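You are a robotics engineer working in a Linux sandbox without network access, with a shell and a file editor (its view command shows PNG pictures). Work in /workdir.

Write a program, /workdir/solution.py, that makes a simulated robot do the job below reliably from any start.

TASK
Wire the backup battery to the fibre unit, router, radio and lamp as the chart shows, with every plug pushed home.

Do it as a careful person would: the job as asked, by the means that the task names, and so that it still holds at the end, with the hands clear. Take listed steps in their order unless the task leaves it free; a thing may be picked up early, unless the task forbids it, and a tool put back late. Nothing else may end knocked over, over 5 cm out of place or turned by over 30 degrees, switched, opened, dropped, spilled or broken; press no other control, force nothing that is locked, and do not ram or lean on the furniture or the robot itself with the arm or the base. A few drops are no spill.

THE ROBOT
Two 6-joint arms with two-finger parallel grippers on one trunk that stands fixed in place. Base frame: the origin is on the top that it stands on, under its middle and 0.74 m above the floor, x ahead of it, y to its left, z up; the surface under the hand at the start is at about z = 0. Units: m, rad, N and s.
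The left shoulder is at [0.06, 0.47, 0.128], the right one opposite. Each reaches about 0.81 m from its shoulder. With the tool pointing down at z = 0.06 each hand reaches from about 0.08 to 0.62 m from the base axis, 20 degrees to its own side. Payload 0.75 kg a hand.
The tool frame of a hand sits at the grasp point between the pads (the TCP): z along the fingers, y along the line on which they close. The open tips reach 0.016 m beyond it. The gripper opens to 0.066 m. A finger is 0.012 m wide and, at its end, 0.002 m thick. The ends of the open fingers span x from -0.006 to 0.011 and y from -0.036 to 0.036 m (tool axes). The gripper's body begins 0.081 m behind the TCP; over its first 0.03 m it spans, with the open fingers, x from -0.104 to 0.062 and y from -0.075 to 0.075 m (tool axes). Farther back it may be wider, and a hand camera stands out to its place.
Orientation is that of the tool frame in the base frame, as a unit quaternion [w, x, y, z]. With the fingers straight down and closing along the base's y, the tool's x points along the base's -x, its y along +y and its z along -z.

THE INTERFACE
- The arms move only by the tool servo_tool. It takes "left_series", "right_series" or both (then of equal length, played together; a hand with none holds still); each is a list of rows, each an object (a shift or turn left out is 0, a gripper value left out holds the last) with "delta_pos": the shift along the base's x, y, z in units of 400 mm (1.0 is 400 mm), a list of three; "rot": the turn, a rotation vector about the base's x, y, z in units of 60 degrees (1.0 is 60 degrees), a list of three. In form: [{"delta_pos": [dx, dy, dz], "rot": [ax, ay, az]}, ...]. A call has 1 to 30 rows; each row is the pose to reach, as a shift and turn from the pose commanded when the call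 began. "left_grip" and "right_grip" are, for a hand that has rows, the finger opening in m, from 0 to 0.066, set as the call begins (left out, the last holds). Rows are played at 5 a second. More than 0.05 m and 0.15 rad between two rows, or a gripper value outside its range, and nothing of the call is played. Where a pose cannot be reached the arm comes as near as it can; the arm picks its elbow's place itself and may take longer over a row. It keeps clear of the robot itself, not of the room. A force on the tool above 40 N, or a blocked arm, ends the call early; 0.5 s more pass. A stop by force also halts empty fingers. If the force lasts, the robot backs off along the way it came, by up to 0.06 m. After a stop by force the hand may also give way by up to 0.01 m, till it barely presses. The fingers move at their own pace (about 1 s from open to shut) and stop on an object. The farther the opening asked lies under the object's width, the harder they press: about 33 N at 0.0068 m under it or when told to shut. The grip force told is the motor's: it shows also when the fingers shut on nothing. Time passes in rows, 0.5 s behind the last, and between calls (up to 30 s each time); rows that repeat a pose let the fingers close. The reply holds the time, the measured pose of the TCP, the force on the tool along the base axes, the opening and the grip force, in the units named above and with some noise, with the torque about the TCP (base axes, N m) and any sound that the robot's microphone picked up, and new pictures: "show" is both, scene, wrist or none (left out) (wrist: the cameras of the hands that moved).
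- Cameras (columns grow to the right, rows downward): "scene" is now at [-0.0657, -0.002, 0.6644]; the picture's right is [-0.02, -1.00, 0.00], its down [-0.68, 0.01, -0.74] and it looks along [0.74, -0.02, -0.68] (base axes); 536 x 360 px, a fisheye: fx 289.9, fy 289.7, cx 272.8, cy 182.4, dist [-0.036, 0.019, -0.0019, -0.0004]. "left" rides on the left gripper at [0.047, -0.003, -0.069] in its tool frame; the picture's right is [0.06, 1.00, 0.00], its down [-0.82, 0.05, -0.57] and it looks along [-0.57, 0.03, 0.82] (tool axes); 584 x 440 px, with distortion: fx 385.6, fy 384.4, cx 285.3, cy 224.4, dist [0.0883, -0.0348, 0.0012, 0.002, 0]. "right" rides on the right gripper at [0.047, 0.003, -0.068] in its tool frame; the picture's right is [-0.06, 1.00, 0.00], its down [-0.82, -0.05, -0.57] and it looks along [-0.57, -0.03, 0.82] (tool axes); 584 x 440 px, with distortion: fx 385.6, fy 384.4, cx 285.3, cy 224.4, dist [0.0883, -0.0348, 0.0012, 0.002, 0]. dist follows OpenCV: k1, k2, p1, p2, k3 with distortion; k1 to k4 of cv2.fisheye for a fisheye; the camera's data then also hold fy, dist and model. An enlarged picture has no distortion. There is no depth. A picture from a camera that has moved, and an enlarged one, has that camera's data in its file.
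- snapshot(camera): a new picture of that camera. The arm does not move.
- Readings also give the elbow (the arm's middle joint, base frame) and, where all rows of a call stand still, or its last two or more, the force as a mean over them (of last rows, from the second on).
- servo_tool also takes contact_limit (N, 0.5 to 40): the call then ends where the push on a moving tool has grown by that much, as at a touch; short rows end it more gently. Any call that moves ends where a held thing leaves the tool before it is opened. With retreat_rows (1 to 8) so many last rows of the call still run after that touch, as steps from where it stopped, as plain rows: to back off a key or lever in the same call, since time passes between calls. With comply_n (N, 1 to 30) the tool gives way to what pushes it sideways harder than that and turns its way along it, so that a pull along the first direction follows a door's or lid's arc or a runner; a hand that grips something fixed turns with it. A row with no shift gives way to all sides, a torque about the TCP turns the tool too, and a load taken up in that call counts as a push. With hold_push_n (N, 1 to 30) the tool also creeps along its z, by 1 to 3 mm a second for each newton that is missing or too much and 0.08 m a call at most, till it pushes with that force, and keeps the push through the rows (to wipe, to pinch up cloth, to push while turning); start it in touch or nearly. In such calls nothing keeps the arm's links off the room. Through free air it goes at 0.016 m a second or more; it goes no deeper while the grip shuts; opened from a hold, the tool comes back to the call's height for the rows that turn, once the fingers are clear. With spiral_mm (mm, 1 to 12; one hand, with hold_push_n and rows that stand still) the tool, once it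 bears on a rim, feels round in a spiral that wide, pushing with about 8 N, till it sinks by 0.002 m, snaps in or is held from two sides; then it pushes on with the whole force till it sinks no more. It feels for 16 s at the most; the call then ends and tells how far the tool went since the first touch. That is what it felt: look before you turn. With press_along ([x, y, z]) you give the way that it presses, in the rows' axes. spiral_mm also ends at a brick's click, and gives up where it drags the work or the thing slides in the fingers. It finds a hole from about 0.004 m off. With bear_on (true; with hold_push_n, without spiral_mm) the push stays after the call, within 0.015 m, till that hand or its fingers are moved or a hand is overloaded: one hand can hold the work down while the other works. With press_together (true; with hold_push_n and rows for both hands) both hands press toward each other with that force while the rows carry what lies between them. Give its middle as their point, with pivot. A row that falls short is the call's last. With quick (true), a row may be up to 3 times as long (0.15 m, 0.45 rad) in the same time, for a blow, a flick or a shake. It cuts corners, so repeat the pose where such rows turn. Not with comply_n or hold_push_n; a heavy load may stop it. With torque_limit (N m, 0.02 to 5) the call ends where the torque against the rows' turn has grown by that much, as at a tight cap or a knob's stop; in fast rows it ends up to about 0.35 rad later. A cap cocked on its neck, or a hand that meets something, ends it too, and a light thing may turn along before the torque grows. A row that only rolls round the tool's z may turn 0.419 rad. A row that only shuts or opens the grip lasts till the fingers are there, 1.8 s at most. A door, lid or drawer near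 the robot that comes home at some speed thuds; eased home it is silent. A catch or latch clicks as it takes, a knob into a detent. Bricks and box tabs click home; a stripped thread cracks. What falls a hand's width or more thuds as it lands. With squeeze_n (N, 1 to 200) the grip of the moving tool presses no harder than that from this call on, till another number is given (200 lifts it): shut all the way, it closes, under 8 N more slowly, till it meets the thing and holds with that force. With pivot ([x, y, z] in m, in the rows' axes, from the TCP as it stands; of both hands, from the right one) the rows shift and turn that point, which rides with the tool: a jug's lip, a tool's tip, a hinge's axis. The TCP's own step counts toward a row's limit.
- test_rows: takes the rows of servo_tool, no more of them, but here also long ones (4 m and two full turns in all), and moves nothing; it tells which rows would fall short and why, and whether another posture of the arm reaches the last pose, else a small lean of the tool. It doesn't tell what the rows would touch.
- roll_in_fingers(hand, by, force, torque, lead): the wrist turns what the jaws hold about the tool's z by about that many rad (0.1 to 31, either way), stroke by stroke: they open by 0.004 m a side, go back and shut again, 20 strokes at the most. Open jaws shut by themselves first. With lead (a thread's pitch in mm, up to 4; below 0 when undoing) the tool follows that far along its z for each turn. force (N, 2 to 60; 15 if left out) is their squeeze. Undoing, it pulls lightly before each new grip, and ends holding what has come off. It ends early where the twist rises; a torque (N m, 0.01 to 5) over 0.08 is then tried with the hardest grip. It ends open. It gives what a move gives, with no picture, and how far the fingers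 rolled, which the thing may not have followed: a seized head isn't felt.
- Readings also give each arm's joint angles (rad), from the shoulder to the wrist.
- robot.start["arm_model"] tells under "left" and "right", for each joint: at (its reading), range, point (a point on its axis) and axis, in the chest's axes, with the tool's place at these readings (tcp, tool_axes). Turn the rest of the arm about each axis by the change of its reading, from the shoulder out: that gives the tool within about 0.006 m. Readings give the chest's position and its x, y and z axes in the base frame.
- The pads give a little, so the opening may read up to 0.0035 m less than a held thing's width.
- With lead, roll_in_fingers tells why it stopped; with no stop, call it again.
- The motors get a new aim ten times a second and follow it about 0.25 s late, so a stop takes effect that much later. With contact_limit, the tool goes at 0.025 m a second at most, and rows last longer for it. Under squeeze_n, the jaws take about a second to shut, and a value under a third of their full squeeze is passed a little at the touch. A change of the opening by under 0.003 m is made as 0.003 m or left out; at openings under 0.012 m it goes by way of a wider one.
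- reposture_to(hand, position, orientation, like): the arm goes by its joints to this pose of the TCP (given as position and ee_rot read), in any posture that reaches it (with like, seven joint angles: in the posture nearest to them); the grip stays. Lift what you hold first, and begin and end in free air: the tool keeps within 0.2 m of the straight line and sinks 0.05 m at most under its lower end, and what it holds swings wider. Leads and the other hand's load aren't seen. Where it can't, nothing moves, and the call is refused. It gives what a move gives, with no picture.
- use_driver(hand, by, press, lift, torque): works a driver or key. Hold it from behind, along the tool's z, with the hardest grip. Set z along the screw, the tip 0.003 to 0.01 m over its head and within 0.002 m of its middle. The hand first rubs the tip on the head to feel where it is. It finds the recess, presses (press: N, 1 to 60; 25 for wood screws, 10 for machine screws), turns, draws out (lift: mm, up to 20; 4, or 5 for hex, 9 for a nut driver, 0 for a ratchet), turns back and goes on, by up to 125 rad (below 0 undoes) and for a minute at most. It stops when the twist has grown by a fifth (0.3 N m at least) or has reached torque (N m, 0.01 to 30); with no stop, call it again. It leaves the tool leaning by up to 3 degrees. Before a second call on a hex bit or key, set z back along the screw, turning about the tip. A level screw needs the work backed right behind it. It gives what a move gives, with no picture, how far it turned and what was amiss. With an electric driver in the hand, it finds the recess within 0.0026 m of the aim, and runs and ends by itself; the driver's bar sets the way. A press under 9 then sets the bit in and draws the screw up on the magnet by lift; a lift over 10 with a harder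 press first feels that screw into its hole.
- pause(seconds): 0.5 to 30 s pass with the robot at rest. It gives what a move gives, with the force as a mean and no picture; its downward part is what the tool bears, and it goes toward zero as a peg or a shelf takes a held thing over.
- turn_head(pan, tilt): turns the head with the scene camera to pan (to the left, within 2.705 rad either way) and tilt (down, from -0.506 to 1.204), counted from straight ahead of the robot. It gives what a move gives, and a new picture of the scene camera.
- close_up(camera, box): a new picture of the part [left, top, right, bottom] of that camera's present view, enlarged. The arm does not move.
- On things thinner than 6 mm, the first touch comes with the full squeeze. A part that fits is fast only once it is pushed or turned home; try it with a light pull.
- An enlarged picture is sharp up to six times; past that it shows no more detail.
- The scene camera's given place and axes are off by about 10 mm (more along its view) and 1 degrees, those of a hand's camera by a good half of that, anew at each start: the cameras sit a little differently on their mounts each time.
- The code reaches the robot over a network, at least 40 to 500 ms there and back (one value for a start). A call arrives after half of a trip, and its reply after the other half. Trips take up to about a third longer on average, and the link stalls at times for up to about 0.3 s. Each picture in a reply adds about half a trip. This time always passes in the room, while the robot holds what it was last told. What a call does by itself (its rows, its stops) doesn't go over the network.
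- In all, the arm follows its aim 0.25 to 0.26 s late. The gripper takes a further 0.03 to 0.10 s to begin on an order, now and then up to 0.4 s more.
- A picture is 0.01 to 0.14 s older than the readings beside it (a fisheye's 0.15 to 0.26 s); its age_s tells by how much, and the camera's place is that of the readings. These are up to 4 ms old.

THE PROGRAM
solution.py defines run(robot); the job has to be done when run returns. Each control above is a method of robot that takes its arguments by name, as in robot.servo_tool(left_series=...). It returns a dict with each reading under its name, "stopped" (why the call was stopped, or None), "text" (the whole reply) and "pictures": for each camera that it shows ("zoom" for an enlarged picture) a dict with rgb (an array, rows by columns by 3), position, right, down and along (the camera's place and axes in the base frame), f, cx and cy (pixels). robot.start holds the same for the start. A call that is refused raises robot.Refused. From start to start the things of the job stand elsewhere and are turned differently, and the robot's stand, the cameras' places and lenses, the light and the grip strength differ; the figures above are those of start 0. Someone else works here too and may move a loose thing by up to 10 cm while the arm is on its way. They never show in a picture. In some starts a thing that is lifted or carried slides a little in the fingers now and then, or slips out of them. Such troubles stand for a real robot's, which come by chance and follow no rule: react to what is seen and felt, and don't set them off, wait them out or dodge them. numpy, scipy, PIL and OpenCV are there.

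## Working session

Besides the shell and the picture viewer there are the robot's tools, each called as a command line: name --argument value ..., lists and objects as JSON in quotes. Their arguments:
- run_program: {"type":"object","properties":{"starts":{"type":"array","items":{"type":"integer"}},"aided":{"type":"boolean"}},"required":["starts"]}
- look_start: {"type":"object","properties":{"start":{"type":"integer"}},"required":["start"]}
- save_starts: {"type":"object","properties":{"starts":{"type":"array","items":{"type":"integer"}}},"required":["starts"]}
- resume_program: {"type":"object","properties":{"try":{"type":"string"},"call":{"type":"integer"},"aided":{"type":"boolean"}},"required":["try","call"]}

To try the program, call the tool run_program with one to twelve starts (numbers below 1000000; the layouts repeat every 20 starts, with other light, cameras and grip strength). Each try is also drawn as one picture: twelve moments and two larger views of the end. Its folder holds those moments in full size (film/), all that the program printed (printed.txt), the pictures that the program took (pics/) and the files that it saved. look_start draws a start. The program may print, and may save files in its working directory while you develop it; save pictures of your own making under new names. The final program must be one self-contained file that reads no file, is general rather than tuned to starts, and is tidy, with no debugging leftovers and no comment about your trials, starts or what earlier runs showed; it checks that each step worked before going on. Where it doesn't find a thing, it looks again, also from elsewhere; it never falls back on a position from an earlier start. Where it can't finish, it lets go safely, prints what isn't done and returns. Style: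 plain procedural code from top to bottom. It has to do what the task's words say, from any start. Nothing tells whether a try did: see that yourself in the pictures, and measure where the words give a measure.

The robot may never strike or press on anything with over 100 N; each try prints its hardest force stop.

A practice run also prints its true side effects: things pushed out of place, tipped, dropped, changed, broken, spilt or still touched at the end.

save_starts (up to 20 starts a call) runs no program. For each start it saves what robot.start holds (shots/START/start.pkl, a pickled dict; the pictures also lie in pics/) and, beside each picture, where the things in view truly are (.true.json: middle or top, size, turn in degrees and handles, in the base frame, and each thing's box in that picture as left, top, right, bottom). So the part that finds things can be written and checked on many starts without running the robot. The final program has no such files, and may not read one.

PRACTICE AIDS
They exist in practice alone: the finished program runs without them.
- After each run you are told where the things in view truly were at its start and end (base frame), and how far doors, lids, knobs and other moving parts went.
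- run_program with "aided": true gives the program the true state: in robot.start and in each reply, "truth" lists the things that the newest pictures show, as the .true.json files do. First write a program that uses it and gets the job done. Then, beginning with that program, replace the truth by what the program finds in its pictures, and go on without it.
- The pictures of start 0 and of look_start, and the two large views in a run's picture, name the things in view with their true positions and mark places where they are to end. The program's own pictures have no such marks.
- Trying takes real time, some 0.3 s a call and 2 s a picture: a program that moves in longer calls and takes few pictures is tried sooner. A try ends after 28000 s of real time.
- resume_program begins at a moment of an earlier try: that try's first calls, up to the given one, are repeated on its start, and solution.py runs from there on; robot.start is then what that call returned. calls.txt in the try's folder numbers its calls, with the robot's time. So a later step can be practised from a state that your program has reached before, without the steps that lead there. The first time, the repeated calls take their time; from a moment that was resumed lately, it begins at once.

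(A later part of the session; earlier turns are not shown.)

```bash
cd /workdir && cat src/p7_pick.py
```

```text
# ---------------------------------------------------------------- picking plugs up and laying them down
# A grip is a hand with a facing (180 when the plug points away from the camera, else 0), a pitch and a roll.

PAD_MIDDLE = 0.004
PUSH_GRIP = -0.005
COLLAR_GRIP = -BODY / 2 - 0.008
LEANS = (0, 10, -10, 20, -20)
PITCHES = range(-40, 31, 10)
LOOK_HEIGHTS = (0.06, 0.025)
CARRY_HEIGHTS = (0.085, 0.12, 0.16, 0.2)
# Above this opening, the fingers hold a flat plug rolled, by two opposite edges.
ACROSS_CORNERS = 0.0174


def bearing_of(axes):
    return np.degrees(np.arctan2(axes[1, 0], axes[0, 0]))


def lying(kind, place, bearing):
    return SimpleNamespace(kind=kind, place=np.r_[place[:2], KINDS[kind].body[1] / 2], axes=turn(Z * np.radians(bearing)))


def on_edge(plug):
    return plug.kind != 'round' and abs(plug.axes[2, 1]) > 0.8


def grip_pose(plug, grip, shift=PUSH_GRIP):
    """The tool pose that holds a plug this far ahead of its middle, the fingertips just off the table."""
    pitch = np.radians(grip.pitch)
    slope = np.clip(np.arcsin(plug.axes[2, 0]), -0.35, 0.35)
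    axes = turn(Z * np.radians(bearing_of(plug.axes))) @ turn(-Y * slope) @ hand_axes(grip.facing, grip.pitch, grip.roll)
    depth = 0.016 - (KINDS[plug.kind].body[1] / 2 - 0.0004 - 0.005 * abs(np.sin(pitch))) / np.cos(pitch)
    return plug.place + plug.axes[:, 0] * shift - axes @ [PAD_MIDDLE, 0, depth], axes


def can_take(job, plug, grip, slack):
    place, axes = grip_pose(plug, grip)
    return feasible(job, grip.hand, place, axes, slack) and reachable(grip.hand, place - axes[:, 2] * 0.045, axes, slack - 0.005)


def turns_short_way(hand, first, second):
    """Whether the wrist gets from one pose to the other without winding the lead round the long way."""
    midway = forward(hand, (inverse(hand, *first) + inverse(hand, *second)) / 2)[1]
    return midway[:2, 1] @ unit(first[1][:2, 1] + second[1][:2, 1] + 1e-9) > 0.5


def upright_grip(job, plug, hand, facing, slack, pitches, rolls):
    """The least leaning grip with this hand and facing that reaches the plug, or None."""
    for pitch, roll in sorted(product(pitches, rolls), key=lambda lean: np.hypot(lean[0] - 3, 1.6 * lean[1])):
        grip = SimpleNamespace(hand=hand, facing=facing, pitch=pitch, roll=roll)
        if can_take(job, plug, grip, slack):
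            return grip
    return None


def push_pose(job, socket, grip, gap, shift=PUSH_GRIP):
    """The tool pose that holds a plug with this grip, its tip at a gap from the socket."""
    place, axes = plug_before(altered(socket, axes=job.board.axes @ INWARDS), gap)
    place, axes = grip_pose(altered(socket, place=place, axes=axes), altered(grip, roll=grip.lean), shift)
    return place, job.tilt[grip.hand] @ axes


def joint_ways(jacobian, way):
    """Which way each joint turns when the tool moves along a way."""
    return np.sign(np.linalg.solve(jacobian, np.r_[way, 0, 0, 0]))


def stances(job, socket, shift, leans, hands=HANDS):
    """The hands, pitches and sideways leans for a push into a socket; first those where least friction shows as force."""
    grips = [SimpleNamespace(hand=hand, facing=180, pitch=pitch, roll=0, lean=lean)
             for hand in hands for pitch in (10, 12, 14, 18, 22, 26, 30, 34) for lean in leans]
    for slack in (0.004, 0.0, -0.004, -0.008):
        found = [grip for grip in grips if all(feasible(job, grip.hand, *push_pose(job, socket, grip, gap, shift), slack)
                                               for gap in (-KINDS[socket.kind].length, 0.005))]
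        if found:
            break
    for grip in found:
        jacobian = forward(grip.hand, inverse(grip.hand, *push_pose(job, socket, grip, 0.0, shift)))[2]
        friction = np.linalg.solve(jacobian.T, FRICTION * STIFFNESS * joint_ways(jacobian, -X))[:3]
        grip.cost = np.linalg.norm(1.5 * friction - 15 * X) + 0.4 * abs(grip.pitch - 18) + 0.2 * abs(grip.lean)
    return sorted(found, key=lambda grip: grip.cost)[:10]


def pushing_grip(job, plug, socket, slack):
    """A grip that takes the plug where it lies and can push it into the socket, or None."""
    for roll in LEANS if plug.kind == 'round' else (0, 8, -8):
        for stance in socket.stances:
            grip = altered(stance, roll=roll)
            if can_take(job, plug, grip, slack) and turns_short_way(grip.hand, grip_pose(plug, grip),
                                                                    push_pose(job, socket, grip, 0)):
                return grip
    return None


def free_spots(job, plug, wanted):
    """Places on the table for a plug, first those near the wanted one and clear of the other leads."""
    _, table = look_down(job, wanted[1])
    others = (table.colours >= 0) & (table.colours != COLOURS.index(plug.colour))
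    room = cv2.distanceTransform((~others).astype(np.uint8), cv2.DIST_L2, 3) / 1000
    spots = []
    for cell, free in zip(table.cells[::15, ::15].reshape(-1, 3), room[::15, ::15].ravel()):
        ahead, across, _ = (cell - job.board.place) @ job.board.axes
        if 0.07 < ahead < 0.23 and abs(across) < 0.52:
            spots.append((np.linalg.norm(cell[:2] - wanted[:2]) + 8 * max(0.0, 0.035 - free), cell))
    return [cell for _, cell in sorted(spots, key=lambda spot: spot[0])]


def plan_lay(job, plug, grips, spots, turn_by, rolls):
    """The first spot where one of the grips can lay the plug down, so turned; gives that grip, the plug and the grip there."""
    for cell, grip in product(spots, grips):
        laid = lying(plug.kind, cell, bearing_of(plug.axes) + turn_by)
        pitches = [pitch for pitch in PITCHES if abs(pitch - grip.pitch) <= 20]
        put = upright_grip(job, laid, grip.hand, grip.facing, 0.0, pitches, rolls)
        if put and turns_short_way(grip.hand, grip_pose(plug, grip), grip_pose(laid, put)):
            return grip, laid, put
    return None


def plan_shift(job, plug, spots, turn_by):
    """Choose a grip, one of the spots and the grip to lay the plug down there, turned as far as the wrist allows."""
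    for slack, share in ((0.012, 1.0), (0.012, 0.6), (0.0, 1.0), (0.012, 0.3), (0.0, 0.5), (0.0, 0.0)):
        # The fingers roll a flat plug with them, and too far rolled it ends on its edge.
        rolls = range(-30, 31, 10) if plug.kind == 'round' else (0, 10, -10) if slack else (0, 10, -10, 20, -20)
        grips = filter(None, [upright_grip(job, plug, hand, facing, slack, PITCHES, rolls) for hand in HANDS for facing in (0, 180)])
        grips = sorted(grips, key=lambda grip: np.hypot(grip.pitch, 1.6 * grip.roll) + grip.facing / 100)
        plan = plan_lay(job, plug, grips, spots, share * turn_by, rolls)
        if plan:
            return plan
    raise Setback('the %s plug lies out of reach' % plug.colour)


def cluttered(table, plug, shift, within):
    """How much of the other leads lies this near to the plug's left and right sides, where the fingers would come down."""
    along, across, _ = np.moveaxis((table.cells - plug.place) @ turn(Z * np.radians(bearing_of(plug.axes))), -1, 0)
    beside = np.abs(across) - KINDS[plug.kind].body[0] / 2
    other = (table.colours >= 0) & (table.colours != COLOURS.index(plug.colour))
    near = other & (np.abs(along - shift) < 0.007) & (beside > 0.0005) & (beside < within)
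    return np.array([np.sum(near & (across > 0)), np.sum(near & (across < 0))])


def rolled_like(axes, model):
    across = unit(np.cross(np.cross(axes[:, 0], model[:, 1]), axes[:, 0]))
    return np.c_[axes[:, 0], across, np.cross(axes[:, 0], across)]


def in_tool(view, plug):
    """A plug's pose, and its tip, in the frame of the tool that carries the camera."""
    place, axes = (plug.place - view.tool[0]) @ view.tool[1], view.tool[1].T @ plug.axes
    tip = place + axes[:, 0] * (BODY / 2 + KINDS[plug.kind].length)
    return altered(plug, place=place, axes=axes, tip=tip)


def held_now(job, hand, plug):
    """Look at the plug between the fingers; gives its pose in the tool's frame."""
    view = close_up(job, hand, placed(plug.place + box(*[(-0.017, 0.017)] * 2, [0.0]), *tool_pose(job, hand)))
    half = KINDS[plug.kind].body[0] / 2
    pads = [placed(box((-0.004, 0.010), (side * (half - 0.002), side * (half + 0.003)), (0.0105, 0.011)), *view.tool)
            for side in (1, -1)]
    place, axes = placed(plug.place, *view.tool), view.tool[1] @ plug.axes
    spread = [0.003, 0.002, 0.003, 0.2 if plug.kind == 'round' else 0.03, 0.15, 0.05]
    fit = max((fit_plug(view, plug.colour, plug.kind, place, axes @ turn(X * roll), spread, pads, (8, 6, 4, 3))
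               for roll in ((0.0, 0.2) if plug.kind == 'round' else (0.0,))), key=lambda candidate: candidate.share)
    for pitch in (0.0, 0.2, -0.2) if fit.share < 0.8 else ():
        tilted = axes @ turn(Y * pitch)
        _, slid = slide_shape(view, [(plug_body(plug.kind), MIX[plug.colour])], place, tilted, 0.007, 40, (-0.002, 0.002), pads)
        fit = max(fit, fit_plug(view, plug.colour, plug.kind, slid, tilted, spread, pads, (16, 12, 8, 5, 3)),
                  key=lambda candidate: candidate.share)
    if plug.kind == 'round':
        fit.axes = rolled_like(fit.axes, axes)
    elif fit.share < 0.9 and opening(job, hand) > ACROSS_CORNERS:
        spread[3] = 0.15
        fit = max([fit] + [fit_plug(view, plug.colour, plug.kind, place, axes @ turn(X * roll), spread, pads)
                           for roll in (0.3, -0.3, 0.6, -0.6)], key=lambda candidate: candidate.share)
    fit = in_tool(view, altered(fit, backwards=is_backwards(view, fit)))
    trace('held', fit.share, fit.place * 1000, fit.tip * 1000, np.degrees(turn_vector(fit.axes @ np.diag([-1, 1, -1.]))), opening(job, hand))
    if fit.share < 0.55 or abs(fit.place[1]) > 0.003:
        raise Setback('the %s plug is not between the fingers' % plug.colour)
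    return fit


def rolled_to_meet(job, plug, grip):
    """The grip, rolled as far as the arm can to meet the sides of a flat plug that does not lie level."""
    roll = np.degrees(np.arctan(plug.axes[2, 1] / plug.axes[2, 2])) * np.cos(np.radians(grip.facing))
    if plug.kind == 'round' or plug.share < 0.9 or abs(roll - grip.roll) < 12:
        return grip
    grips = [altered(grip, roll=roll) for roll in np.linspace(np.clip(roll, -30, 30), grip.roll, 5)]
    return next((grip for grip in grips if can_take(job, plug, grip, 0.0)), grip)


def pick_up(job, plug, grip, shifts, firmly=False):
    """Take a plug off the table, where its sides are free; gives the pose it should have in the tool's frame."""
    hand, width = grip.hand, KINDS[plug.kind].body[0]
    place, axes = grip_pose(plug, grip)
    travel(job, hand, place + axes @ [0.0 if grip.facing else 0.012, 0, -LOOK_HEIGHTS[0]], axes, grip=0.05)
    table = table_map(job, hand, snapshot(job, hand), plug.place, (0.06, 0.06), job.level[hand] if grip.facing else 0.0)
    guesses = [altered(guess, axes=plug.axes) for guess in plug_guesses(table, plug.colour)
               if abs(guess.axes[:, 0] @ plug.axes[:, 0]) > 0.8]
    looks = (recognise_plug(job, hand, guess, plug.colour, [plug.kind], reach) for guess, reach
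             in [(guess, 0.006) for guess in guesses[:1]] + [(plug, 0.012)])
    seen = next(filter(None, looks), None)
    if not seen:
        raise Setback('the %s plug is no longer where it was' % plug.colour)
    if firmly:
        grip = rolled_to_meet(job, seen, grip)
    shifts = [shift for shift in np.roll(shifts, job.setbacks) if feasible(job, hand, *grip_pose(seen, grip, shift), -0.004)]
    shift = min(shifts, key=lambda shift: cluttered(table, seen, shift, 0.009).sum() // 6, default=0.0)
    crowded = cluttered(table, seen, shift, 0.003).sum() >= 6
    trace('pick', plug.colour, plug.kind, vars(grip), seen.place, bearing_of(seen.axes), shift, cluttered(table, seen, shift, 0.009), cluttered(table, seen, shift, 0.003))
    if not shifts or seen.axes[:, 0] @ plug.axes[:, 0] < 0.5 or (firmly and (crowded or on_edge(seen))):
        job.glimpsed = seen
        raise Setback('the %s plug cannot be taken this way' % plug.colour)
    # Where another lead is near, the finger comes down close to the plug and wedges the two apart.
    left, right = np.where(cluttered(table, seen, shift, 0.009) < 8, 0.0055, 0.0012)
    aside = heading(bearing_of(seen.axes) + 90) * (left - right) / 2
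    place, axes = grip_pose(seen, grip, shift)
    nudge(job, hand, place + aside - axes[:, 2] * LOOK_HEIGHTS[1], axes)
    nearer = recognise_plug(job, hand, seen, plug.colour, [plug.kind])
    if nearer and nearer.axes[:, 0] @ seen.axes[:, 0] > 0.5:
        seen = nearer
    place, axes = grip_pose(seen, grip, shift)
    set_grip(job, hand, width + left + right)
    nudge(job, hand, place + aside - axes[:, 2] * 0.014, axes)
    move(job, hand, (place + aside + Z * (0.002 if crowded else -0.001 if firmly else 0.0), axes), pace=0.004)
    trace(' down', (tool_pose(job, hand)[0] - place) @ axes * 1000, place[2])
    if firmly and (place - tool_pose(job, hand)[0]) @ axes[:, 2] > 0.005:
        raise Setback('the fingers do not get down beside the %s plug' % plug.colour)
    job.holding = 'loose'
    set_grip(job, hand, 0.0)
    least = KINDS[plug.kind].body[0 if firmly else 1] - 0.004
    if least < opening(job, hand) < width + (0.0025 if firmly else 0.004):
        lifted = place + Z * 0.035 + X * max(0.0, job.board.place[0] + 0.06 - place[0]), axes
        move(job, hand, (place + Z * 0.015, axes), lifted, pace=0.008)
        if opening(job, hand) > least:
            seen.place, seen.axes = (seen.place - place) @ axes * [1, 0, 1], hand_axes(grip.facing, grip.pitch).T
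            return seen
    raise Setback('the fingers missed the %s plug' % plug.colour)


def let_go(job, hand, width=0.032):
    """Open the fingers and draw them straight back."""
    set_grip(job, hand, width)
    job.holding = None
    place, axes = tool_pose(job, hand)
    move(job, hand, (place - axes[:, 2] * 0.03, axes), pace=0.008)
    renew_command(job, hand)


def tip_over(job, plug, grip, spots):
    """Lay down a flat plug that stood on its edge: rolled past level in the air for its lead to follow, then let go at a slant."""
    # The twist in the lead lets it fall to one side only, so the two sides are tried in turn.
    job.slant = -job.slant
    hand, side = grip.hand, -job.slant if grip.facing else job.slant
    for farthest, turn_by, cell in product((120, 90, 60), (0, 30, -30, 60, -60), spots[:400:2]):
        laid = lying(plug.kind, cell, bearing_of(plug.axes) + turn_by)
        steps = [(0, 0.12), (farthest / 2, 0.13), (farthest, 0.14), (70, 0.08), (50, 0.03), (50, 0.009)]
        poses = [(place + Z * height, axes) for roll, height in steps
                 for place, axes in [grip_pose(laid, altered(grip, pitch=0, roll=roll * side), 0.0)]]
        if all(feasible(job, hand, *pose) for pose in poses[::-1]) and turns_short_way(hand, grip_pose(plug, grip), poses[0]):
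            trace('tip over', laid.place, farthest, turn_by, side)
            travel(job, hand, *poses[0], heights=CARRY_HEIGHTS, pace=0.02)
            move(job, hand, *poses[1:-1], pace=0.015)
            move(job, hand, poses[-1], pace=0.006)
            let_go(job, hand, opening(job, hand) + 0.016)
            return laid.place[1]
    raise Setback('there is no room to tip the %s plug over' % plug.colour)


def shift_plug(job, plug, spots, turn_by, by_way_of=None):
    """Lay a plug down at one of the spots, turned; gives how far to the left it then lies."""
    grip, laid, put = plan_shift(job, plug, spots, turn_by)
    trace('shift', plug.place, bearing_of(plug.axes), 'to', laid.place, bearing_of(laid.axes), vars(put))
    pick_up(job, plug, grip, (0.0, PUSH_GRIP, 0.004, -0.009, 0.008))
    hand, (place, axes) = grip.hand, grip_pose(laid, put, 0.0)
    if plug.kind != 'round' and opening(job, hand) < 0.013:
        return tip_over(job, plug, grip, spots)
    if by_way_of is not None:
        # A plug that is turned high over the table twists its lead, so it comes down first.
        travel(job, hand, by_way_of, tool_pose(job, hand)[1], heights=CARRY_HEIGHTS, pace=0.02)
        move(job, hand, (np.r_[by_way_of[:2], 0.07], tool_pose(job, hand)[1]), pace=0.02)
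    # The plug comes in tip first, so that its lead trails straight behind it and does not swing it round.
    behind = [place - laid.axes[:, 0] * run + Z * (0.02 + 0.2 * run) for run in (0.15, 0.12, 0.09, 0.06, 0.03, 0.0)]
    behind = next((point for point in behind if feasible(job, hand, point, lean_to_reach(job, hand, point, axes), -0.001)
                   and np.linalg.norm(wrist_offset(hand, point, axes)) < REACH + 0.06), behind[-1])
    trace(' trail', behind, place)
    if by_way_of is None:
        travel(job, hand, behind, axes, heights=CARRY_HEIGHTS, pace=0.02)
    move(job, hand, (behind, axes), (place + Z * 0.015, axes), pace=0.015)
    move(job, hand, (place + Z * 0.002, axes), pace=0.006)
    let_go(job, hand, opening(job, hand) + 0.016)
    return laid.place[1]
```

```bash
cd /workdir && cat src/p9_main.py
```

```text
# ---------------------------------------------------------------- reading the chart

# The chart's colours, as parts of its paper's white. Each row has a port, a lead's stripe and a device's label.
STRIPES = {'yellow': (0.97, 0.83, 0.2), 'blue': (0.22, 0.38, 0.8), 'white': (1.02, 1.02, 1.05), 'orange': (1.0, 0.52, 0.2)}
LABELS = {'fibre unit': (1.02, 1.02, 1.05), 'router': (0.18, 0.18, 0.2), 'radio': (0.85, 0.24, 0.22), 'lamp': (0.22, 0.55, 0.38)}
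PORT_COLUMN = (0.47, 0.5, 0.55)


def best_order(rows):
    """For each cell, the best sum that gives each row one name of its own, and the number of that order."""
    sums = np.array([sum(rows[name][row] for row, name in enumerate(order)) for order in permutations(rows)])
    return sums.max(0), sums.argmax(0)


def match_chart(job, view):
    """Lay four rows over the chart, at all places and slants; gives the best match and its rows."""
    best = (0.0, None)
    for slant in np.linspace(-0.12, 0.12, 7):
        across, height = np.meshgrid(np.arange(-0.2, 0.22, 0.004), np.arange(0.44, 0.08, -0.001))
        height = height + slant * across
        points = np.stack([-0.19 - 0.36 * (height - 0.26), across, height], -1)
        rgb = sample(view.smooth, project(view, placed(points, job.board.place, job.board.axes)))
        rgb = rgb / np.percentile(rgb[110:250, 35:70], 70, axis=(0, 1))

        def rows(colour, size, aside, pitch):
            likeness = cv2.blur(np.exp(-((rgb - colour) ** 2).sum(-1) / 0.08), size)
            return [np.roll(likeness, (-row * pitch, -aside), (0, 1))[30:170, 25:80] for row in range(4)]

        for pitch in range(39, 49):
            leads, lead_order = best_order({name: rows(colour, (20, 3), 0, pitch) for name, colour in STRIPES.items()})
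            devices, device_order = best_order({name: rows(colour, (6, 24), 25, pitch) for name, colour in LABELS.items()})
            total = (leads + devices + sum(rows(PORT_COLUMN, (5, 40), -24, pitch))) / 12
            cell = np.unravel_index(total.argmax(), total.shape)
            if total[cell] > best[0]:
                best = (total[cell], list(zip(PORTS, list(permutations(STRIPES))[lead_order[cell]],
                                              list(permutations(LABELS))[device_order[cell]])))
    return best


def read_chart(job):
    """Gives the chart's rows: port, colour of the lead and device."""
    middle = placed([-0.19, 0.01, 0.26], job.board.place, job.board.axes)
    for hand, across in (('left', 0.30), ('right', 0.30), ('left', 0.24), ('right', 0.24)):
        travel(job, hand, *aim_camera(job, hand, np.array([0.49, across * SIDE[hand], 0.25]), middle, 40 * SIDE[hand]),
               grip=0.066, heights=(0.2,))
        score, rows = match_chart(job, snapshot(job, hand))
        trace('chart', score, rows)
        if score > 0.55:
            return rows
    raise Setback('the chart cannot be read')


# ---------------------------------------------------------------- the job

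# How far to the side each device's plug is laid at first.
DRAWS = {'lamp': 0.5, 'radio': 0.42, 'fibre unit': 0.5, 'router': 0.42}


def recover(job):
    """After a setback, lay down or leave what the hand holds, and draw the hand back."""
    hand = job.busy
    for _ in range(3) if hand else ():
        try:
            place, axes = tool_pose(job, hand)
            if job.holding == 'loose' and opening(job, hand) > 0.002:
                clear = place + X * max(0.0, job.board.place[0] + 0.1 - place[0])
                move(job, hand, (clear, axes), (np.r_[clear[:2], min(place[2], 0.022)], axes), pace=0.008)
            elif job.holding == 'plugged':
                move(job, hand, (place, axes))
            return let_go(job, hand, max(0.032, opening(job, hand)))
        except (Setback, job.robot.Refused):
            job.holding = None
            if tool_pose(job, hand)[0][2] > 0.06:
                with suppress(job.robot.Refused):
                    renew_command(job, hand)


def attempt(job, step, *arguments, tries):
    """Try a step till it says that it is done; gives whether it is."""
    job.glimpsed = None
    for _ in range(tries):
        try:
            if step(job, *arguments):
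                return True
        except (Setback, job.robot.Refused) as setback:
            print('Setback:', setback)
            trace('SETBACK', setback)
            job.setbacks += 1
            recover(job)
            if isinstance(setback, Lost):
                break
    return False


def lay_ready(job, plug, socket):
    """Lay a plug down before its socket, so that the hand that is to push it in can take it."""
    side = SIDE[socket.stances[0].hand]
    shoulder, wanted = SHOULDER * [1, side, 0], socket.place + 0.11 * X
    if side * plug.place[1] < 0:
        # It lies on the other hand's side, and changes hands in the middle.
        wanted[1] = side * min(side * wanted[1], 0.08)
    spots = free_spots(job, plug, wanted)
    # The lead may draw the plug off its spot, and turn it back; so each time it is turned farther.
    good = [cell for cell in spots if all(pushing_grip(job, lying(plug.kind, cell + 0.03 * unit(cell - shoulder), turned), socket, 0.012)
                                          for turned in (180, 180 + 22 * side))]
    nearer = sorted(spots[::3], key=lambda cell: np.linalg.norm(cell - shoulder))
    turn_by = wrap(180 + 35 * side - bearing_of(plug.axes)) + 25 * side * (socket.lays % 3)
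    socket.lays += 1
    socket.lies = shift_plug(job, plug, good + nearer, turn_by)
    socket.tried = False


def draw_aside(job, device):
    """Draw a lead by its device end to that side of the table, which brings its other end clear of the far side's leads."""
    side, port = np.sign(device.across), job.sockets[device.mate]
    far = [0.2, 0.6 * side, 0.125] if SIDE[port.stances[0].hand] == side else [0.2, 0.54 * side, 0.085]
    plug = find_plug(job, device)
    device.lies = plug.place[1]
    if side * plug.place[1] < 0:
        lay_ready(job, plug, device)
        return False
    spots = free_spots(job, plug, placed([0.09, DRAWS[device.name] * side, 0], job.board.place, job.board.axes))
    device.lies = shift_plug(job, plug, spots, wrap(180 + 10 * side - bearing_of(plug.axes)),
                             placed(far, job.board.place, job.board.axes))
    port.lies = job.board.place[1] + 0.1 * side
    return True


def connect(job, socket):
    """Take the next step towards a plug that is home in this socket; gives whether it is seen to be."""
    trace('== connect', socket.name, job.reading['time_s'])
    trace_state(job)
    if socket.filled:
        seen = inspect(job, socket)
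        # A plug that two hard pushes have moved no farther stands at its stop.
        if seen and seen.gap < HOME_GAP * (1 + min(socket.pushes, 2) / 2):
            return True
        job.changes += 1
        if seen:
            push_from_behind(job, seen)
            socket.pushes += 1
            return False
        socket.filled, socket.pushes = False, 0
    job.changes += 1
    try:
        plug = find_plug(job, socket)
    except Lost:
        # It may sit in its socket after all; the next round looks there again.
        socket.filled = socket.hand is not None
        raise
    # Where the last try went wrong from the place where the plug lay, it is first laid elsewhere.
    level = lying(plug.kind, plug.place, bearing_of(plug.axes))
    grip = None if socket.tried or on_edge(plug) else pushing_grip(job, level, socket, 0.008)
    socket.lies = plug.place[1]
    if grip:
        socket.tried = True
        held = held_now(job, grip.hand, pick_up(job, plug, grip, [PUSH_GRIP], firmly=True))
        socket.lies = socket.place[1]
        insert(job, grip, held, socket)
    else:
        lay_ready(job, plug, socket)
    return False


def survey(job):
    """Learn the cameras, find the sockets and give each its lead from the chart."""
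    calibrate_cameras(job)
    find_board(job)
    find_sockets(job)
    for port, colour, device in read_chart(job):
        for socket, mate in ((job.sockets[port], device), (job.sockets[device], port)):
            vars(socket).update(colour=colour, mate=mate, hand=None, tried=False, pushes=0, lays=0)
            socket.lies = job.board.place[1] + (0.3 * np.sign(socket.across) if mate == port else 0.0)
            socket.stances = stances(job, socket, PUSH_GRIP, LEANS if socket.kind == 'round' else [0])
            trace(socket.name, colour, [(grip.hand, grip.pitch, grip.lean) for grip in socket.stances])
    return True


def run(robot):
    job = new_job(robot)
    for hand in HANDS:
        take_command(job, hand, *park_pose(hand))
    undone = list(SOCKETS)
    if attempt(job, survey, tries=2):
        trace_state(job)
        for device in [job.sockets[name] for name in DRAWS]:
            attempt(job, draw_aside, device, tries=5)
            attempt(job, connect, job.sockets[device.mate], tries=10)
            attempt(job, connect, device, tries=10)
        order = sorted(job.sockets.values(), key=lambda socket: socket.across)
        # Handling one lead can loosen another, so the last round is one in which nothing had to be touched.
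        for _ in range(4):
            job.changes = 0
            undone = [socket.name for socket in order if not attempt(job, connect, socket, tries=10)]
            if not job.changes:
                break
    for hand in HANDS:
        attempt(job, park, hand, tries=1)
    print('Not done: the plugs of ' + ', '.join(undone) if undone else 'All eight plugs are home.')
```

```bash
cd /workdir && cat src/p0_head.py src/p1_arm.py src/p2_cam.py
```

```text
"""Wire the backup battery to the four devices as the chart shows."""
from contextlib import suppress
from itertools import permutations, product
from types import SimpleNamespace

import cv2
import numpy as np
from scipy.spatial.transform import Rotation

HANDS = ('left', 'right')
SIDE = {'left': 1, 'right': -1}
X, Y, Z = np.eye(3)


class Setback(Exception):
    """A step did not work; the job takes a new look and tries again."""


class Lost(Setback):
    """A plug is nowhere to be seen; the job goes on with the others and comes back to it."""


def altered(thing, **changes):
    return SimpleNamespace(**{**vars(thing), **changes})


# ---------------------------------------------------------------- the arms

SHOULDER = np.array([0.06, 0.47, 0.128])
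UPPER_ARM = np.array([0.05955, 0.0, 0.3])
FOREARM = 0.3
WRIST_TO_TCP = 0.1993
REACH = 0.599
ARM_RADIUS = 0.031
AERIAL_TIP = np.array([-0.046, 0.229, 0.23])
JOINT_RANGE = np.array([[-3.054, -1.815, 0.035, -3.054, -1.832, -3.054],
                        [3.054, 1.221, 3.106, 3.054, 2.199, 3.054]])
TOOL_ON_WRIST = np.array([[0.0, 0, 1], [0, 1, 0], [-1, 0, 0]])
# A joint rests short of its aim by its sag, and by its friction on the side it came from (rad).
SAG = np.array([0.0, -0.019, -0.007, 0.001, 0.0, 0.0])
FRICTION = np.array([0.002, 0.015, 0.007, 0.003, 0.003, 0.002])
STIFFNESS = np.array([60.0, 135.0, 120.0, 58.0, 58.0, 10.0])


def turn(vector):
    return Rotation.from_rotvec(vector).as_matrix()


def turn_vector(matrix):
    return Rotation.from_matrix(matrix).as_rotvec()


def unit(vector):
    return vector / np.linalg.norm(vector)


def heading(degrees):
    return np.array([np.cos(np.radians(degrees)), np.sin(np.radians(degrees)), 0.0])


def wrap(degrees):
    return (degrees + 180) % 360 - 180


def hand_axes(yaw, pitch=0.0, roll=0.0):
    """Fingers down, camera side towards yaw, the wrist leant that way by pitch; roll is about the level x."""
    return Rotation.from_euler('ZXY', [yaw, roll, pitch], degrees=True).as_matrix() * [1, -1, -1]


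def forward(hand, joints):
    """Place and axes of the tool, and its Jacobian."""
    side = SIDE[hand]
    pivots = np.array([[0, 0, -side], Y, Y, [-side, 0, 0], Y, [-side, 0, 0]], float)
    links = [SHOULDER * [1, side, 1], 0 * X, UPPER_ARM, FOREARM * X, 0 * X, 0 * X]
    place, axes, points, lines = np.zeros(3), np.eye(3), [], []
    for pivot, link, angle in zip(pivots, links, joints - [0, 0, np.pi / 2, 0, 0, 0]):
        place = place + axes @ link
        points.append(place)
        lines.append(axes @ pivot)
        axes = axes @ turn(pivot * angle)
    place = place + axes[:, 0] * WRIST_TO_TCP
    return place, axes @ TOOL_ON_WRIST, np.vstack([np.cross(lines, place - points).T, np.transpose(lines)])


def wrist_offset(hand, place, axes):
    return place - axes[:, 2] * WRIST_TO_TCP - SHOULDER * [1, SIDE[hand], 1]


def inverse(hand, place, axes):
    side = SIDE[hand]
    wrist = wrist_offset(hand, place, axes)
    upper, bend = np.linalg.norm(UPPER_ARM), np.arctan2(UPPER_ARM[0], UPPER_ARM[2])
    span = min(np.linalg.norm(wrist), upper + FOREARM - 1e-4)
    bearing = np.arctan2(wrist[1], wrist[0])
    rise = np.arctan2(wrist[2], np.hypot(wrist[0], wrist[1]))
    shoulder = np.pi / 2 - rise - bend - np.arccos((upper ** 2 + span ** 2 - FOREARM ** 2) / (2 * upper * span))
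    elbow = np.pi + bend - np.arccos((upper ** 2 + FOREARM ** 2 - span ** 2) / (2 * upper * FOREARM))
    rest = turn(Y * (np.pi / 2 - shoulder - elbow)) @ turn(-Z * bearing) @ axes @ TOOL_ON_WRIST.T
    return np.array([-side * bearing, shoulder, elbow, -side * np.arctan2(rest[1, 0], -rest[2, 0]),
                     np.arccos(np.clip(rest[0, 0], -1, 1)), -side * np.arctan2(rest[0, 1], rest[0, 2])])


def reachable(hand, place, axes, slack=0.0, joint_slack=0.04):
    if np.linalg.norm(wrist_offset(hand, place, axes)) > REACH - slack:
        return False
    joints = inverse(hand, place, axes)
    return bool(np.all(joints > JOINT_RANGE[0] + joint_slack) and np.all(joints < JOINT_RANGE[1] - joint_slack))


def arm_points(job, hand, place, axes):
    """Points along both sides of the arm, in the board's frame, with the known error of the readings taken out."""
    axes = job.tilt[hand].T @ axes
    joints = inverse(hand, place, axes)
    shoulder, wrist = SHOULDER * [1, SIDE[hand], 1], place - axes[:, 2] * WRIST_TO_TCP
    elbow = shoulder + turn(-Z * SIDE[hand] * joints[0]) @ turn(Y * joints[1]) @ UPPER_ARM
    middle = np.r_[np.linspace(shoulder, elbow, 10), np.linspace(elbow, wrist, 30), np.linspace(wrist, place, 6)[1:3]]
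    aside = np.outer(np.r_[np.full(10, 0.028), np.linspace(0.028, 0.006, 32)], unit(np.cross(Z, wrist - shoulder)))
    return (np.r_[middle + aside, middle, middle - aside] - job.board.place) @ job.board.axes


def lean_to_reach(job, hand, place, axes):
    """The axes, leant towards the shoulder as far as it takes to reach the place, with the forearm over the aerial."""
    for _ in range(120):
        wrist = wrist_offset(hand, place, axes)
        over_aerial = np.linalg.norm(arm_points(job, hand, place, axes) - AERIAL_TIP, axis=1).min()
        if np.linalg.norm(wrist) <= REACH and over_aerial > ARM_RADIUS + 0.0005:
            break
        axes = turn(0.005 * unit(np.cross(axes[:, 2], wrist))) @ axes
    return axes


def joints_now(job, hand):
    """The joint readings, which are coarse, refined by the reading of the tool's place."""
    joints = np.delete(job.reading[hand + '_joint angles'], 2)
    place, _, jacobian = forward(hand, joints)
    return joints + np.linalg.pinv(jacobian[:3]) @ (job.reading[hand + '_position'] - place)


def tool_pose(job, hand):
    return forward(hand, joints_now(job, hand))[:2]


def opening(job, hand):
    return job.reading[hand + '_opening']


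def take_command(job, hand, place, axes):
    """Go to a pose by the joints, after which the commanded pose is known exactly."""
    x, y, z, w = Rotation.from_matrix(axes).as_quat()
    joints = inverse(hand, place, axes)
    job.reading = job.robot.reposture_to(hand=hand, position=place.tolist(), orientation=[w, x, y, z],
                                         like=np.insert(joints, 2, 0.0).tolist())
    job.aim[hand] = joints


def renew_command(job, hand):
    """A stop leaves the commanded pose a little unsure; in free air it is made known again."""
    place, axes, _ = forward(hand, job.aim[hand])
    take_command(job, hand, place, lean_to_reach(job, hand, place, axes))


def play(job, hand, aims, grip=None):
    """Command these joint angles one after the other, in rows short enough for the servo."""
    path = [job.aim[hand]]
    for aim in np.clip(aims, JOINT_RANGE[0] + 0.005, JOINT_RANGE[1] - 0.005):
        (place, axes, _), (last_place, last_axes, _) = forward(hand, aim), forward(hand, path[-1])
        length = max(np.linalg.norm(place - last_place) / 0.04, np.linalg.norm(turn_vector(axes @ last_axes.T)) / 0.13,
                     np.abs(aim - path[-1]).max() / 0.25)
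        path += list(np.linspace(path[-1], aim, int(length) + 2)[1:])
    for first in range(1, len(path), 22):
        start, start_axes, _ = forward(hand, job.aim[hand])
        rows = []
        for aim in path[first:first + 22]:
            place, axes, _ = forward(hand, aim)
            rows.append({'delta_pos': ((place - start) / 0.4).tolist(),
                         'rot': (turn_vector(axes @ start_axes.T) / (np.pi / 3)).tolist()})
        order = {hand + '_series': rows}
        if grip is not None and first == 1:
            order[hand + '_grip'] = float(grip)
        job.reading = job.robot.servo_tool(**order)
        job.aim[hand] = aim
        trace_servo(job, hand)
        if job.reading['stopped']:
            job.aim[hand] = joints_now(job, hand) + SAG
            raise Setback('the %s arm stopped: %s' % (hand, job.reading['stopped']))
        if np.abs(joints_now(job, hand) - aim).max() > 0.4:
            job.aim[hand] = joints_now(job, hand)
            raise Setback('the %s arm does not follow' % hand)


def joint_path(job, hand, poses, pace):
    """Joint angles along straight lines from where the tool is through the poses."""
    path = [joints_now(job, hand)]
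    for place, axes in poses:
        begin, end = path[-1], inverse(hand, place, lean_to_reach(job, hand, place, axes))
        start = forward(hand, begin)[0]
        count = int(max(np.linalg.norm(place - start) / pace, np.abs(end - begin)[3:].max() / 0.12)) + 1
        for share in np.arange(1, count + 1) / count:
            blend = begin + share * (end - begin)
            between = start + share * (place - start)
            joints = inverse(hand, between, lean_to_reach(job, hand, between, forward(hand, blend)[1]))
            path.append(joints if np.abs(joints - blend).max() < 1.0 else blend)


def move(job, hand, *poses, pace=0.03, grip=None):
    """Take the tool through the poses, making up for sag and friction; gives how far each joint fell short."""
    path, aims = joint_path(job, hand, poses, pace), []
    for joints, step in zip(path[1:], np.diff(path, axis=0)):
        job.way[hand] = np.where(np.abs(step) > 0.001, np.sign(step), job.way[hand])
        aims.append(joints + SAG + FRICTION * job.way[hand] + job.trim[hand])
    play(job, hand, aims + aims[-1:] * 2, grip)
    return path[-1] - joints_now(job, hand)


def nudge(job, hand, place, axes, pace=0.012, gain=0.6):
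    """A short move in free air, from whose shortfall the next one learns."""
    short = move(job, hand, (place, axes), pace=pace)
    job.trim[hand] = np.clip(job.trim[hand] + gain * short, -0.03, 0.03)


def set_grip(job, hand, width):
    play(job, hand, [job.aim[hand]] * 5, width)


# ---------------------------------------------------------------- the hand cameras

def camera_of(job, hand, picture):
    """A picture with its lens, and its place corrected by what the fingertips showed."""
    tool, mount = tool_pose(job, hand), job.mount[hand]
    return SimpleNamespace(
        rgb=np.ascontiguousarray(picture['rgb']), smooth=cv2.GaussianBlur(picture['rgb'].astype(np.float32), (0, 0), 1.0),
        tool=tool, place=placed(mount.place + mount.error, *tool), axes=tool[1] @ mount.axes,
        focal=np.array([picture['f'], picture.get('fy', picture['f'])]),
        centre=np.array([picture['cx'], picture['cy']]), bend=picture.get('dist'))


def project(view, points):
    local = (np.asarray(points) - view.place) @ view.axes
    flat = local[..., :2] / np.maximum(local[..., 2:], 1e-3)
    if view.bend is not None:
        k1, k2, p1, p2, k3 = view.bend
        x, y = flat[..., 0], flat[..., 1]
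        square = np.minimum(x * x + y * y, 1.5)
        gain = 1 + square * (k1 + square * (k2 + square * k3))
        flat = np.stack([x * gain + 2 * p1 * x * y + p2 * (square + 2 * x * x),
                         y * gain + 2 * p2 * x * y + p1 * (square + 2 * y * y)], -1)
    return flat * view.focal + view.centre


def sample(image, pixels):
    pixels = np.asarray(pixels, np.float32)
    return cv2.remap(image, pixels[..., 0], pixels[..., 1], cv2.INTER_LINEAR, borderMode=cv2.BORDER_REPLICATE)


def snapshot(job, hand):
    return camera_of(job, hand, job.robot.snapshot(camera=hand)['pictures'][hand])


def close_up(job, hand, points):
    """An enlarged picture that holds these points, or None where they are out of view."""
    whole = altered(job.lens[hand])
    place, axes = tool_pose(job, hand)
    whole.place, whole.axes = place + axes @ (job.mount[hand].place + job.mount[hand].error), axes @ job.mount[hand].axes
    size = np.array(whole.rgb.shape[1::-1], float)
    pixels = project(whole, points)
    middle = (pixels.min(0) + pixels.max(0)) / 2
    if np.any(middle < 0) or np.any(middle > size):
        return None
    half = size / 2 * np.clip((np.ptp(pixels, axis=0) / size).max(), 0.18, 0.9)
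    middle = np.clip(middle, half, size - half)
    box = np.clip(np.r_[middle - half, middle + half], 0, np.r_[size, size])
    return camera_of(job, hand, job.robot.close_up(camera=hand, box=box.tolist())['pictures']['zoom'])


def aim_camera(job, hand, place, target, yaw=0.0):
    """The tool pose that puts the camera at a place, looking at a target."""
    mount = job.mount[hand]
    axes = hand_axes(yaw, -35)
    along, wanted = axes @ mount.axes[:, 2], unit(np.subtract(target, place))
    axes = turn(unit(np.cross(along, wanted)) * np.arccos(along @ wanted)) @ axes
    return place - axes @ mount.place, axes


def new_job(robot):
    job = SimpleNamespace(robot=robot, reading=robot.start, aim={}, way={}, trim={}, tilt={}, level={}, mount={}, lens={},
                          busy=None, holding=None, glimpsed=None, setbacks=0, changes=0, slant=1, sockets={},
                          board=SimpleNamespace(place=0.33 * X, axes=np.eye(3)))
    for hand in HANDS:
        picture = robot.start['pictures'][hand]
        place, axes = tool_pose(job, hand)
        left, _, right = np.linalg.svd(np.c_[picture['right'], picture['down'], picture['along']])
        job.mount[hand] = SimpleNamespace(place=axes.T @ (picture['position'] - place), axes=axes.T @ left @ right,
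                                          error=np.zeros(3))
        job.lens[hand] = camera_of(job, hand, picture)
        job.way[hand], job.trim[hand], job.tilt[hand] = np.zeros(6), np.zeros(6), np.eye(3)
    return job
```

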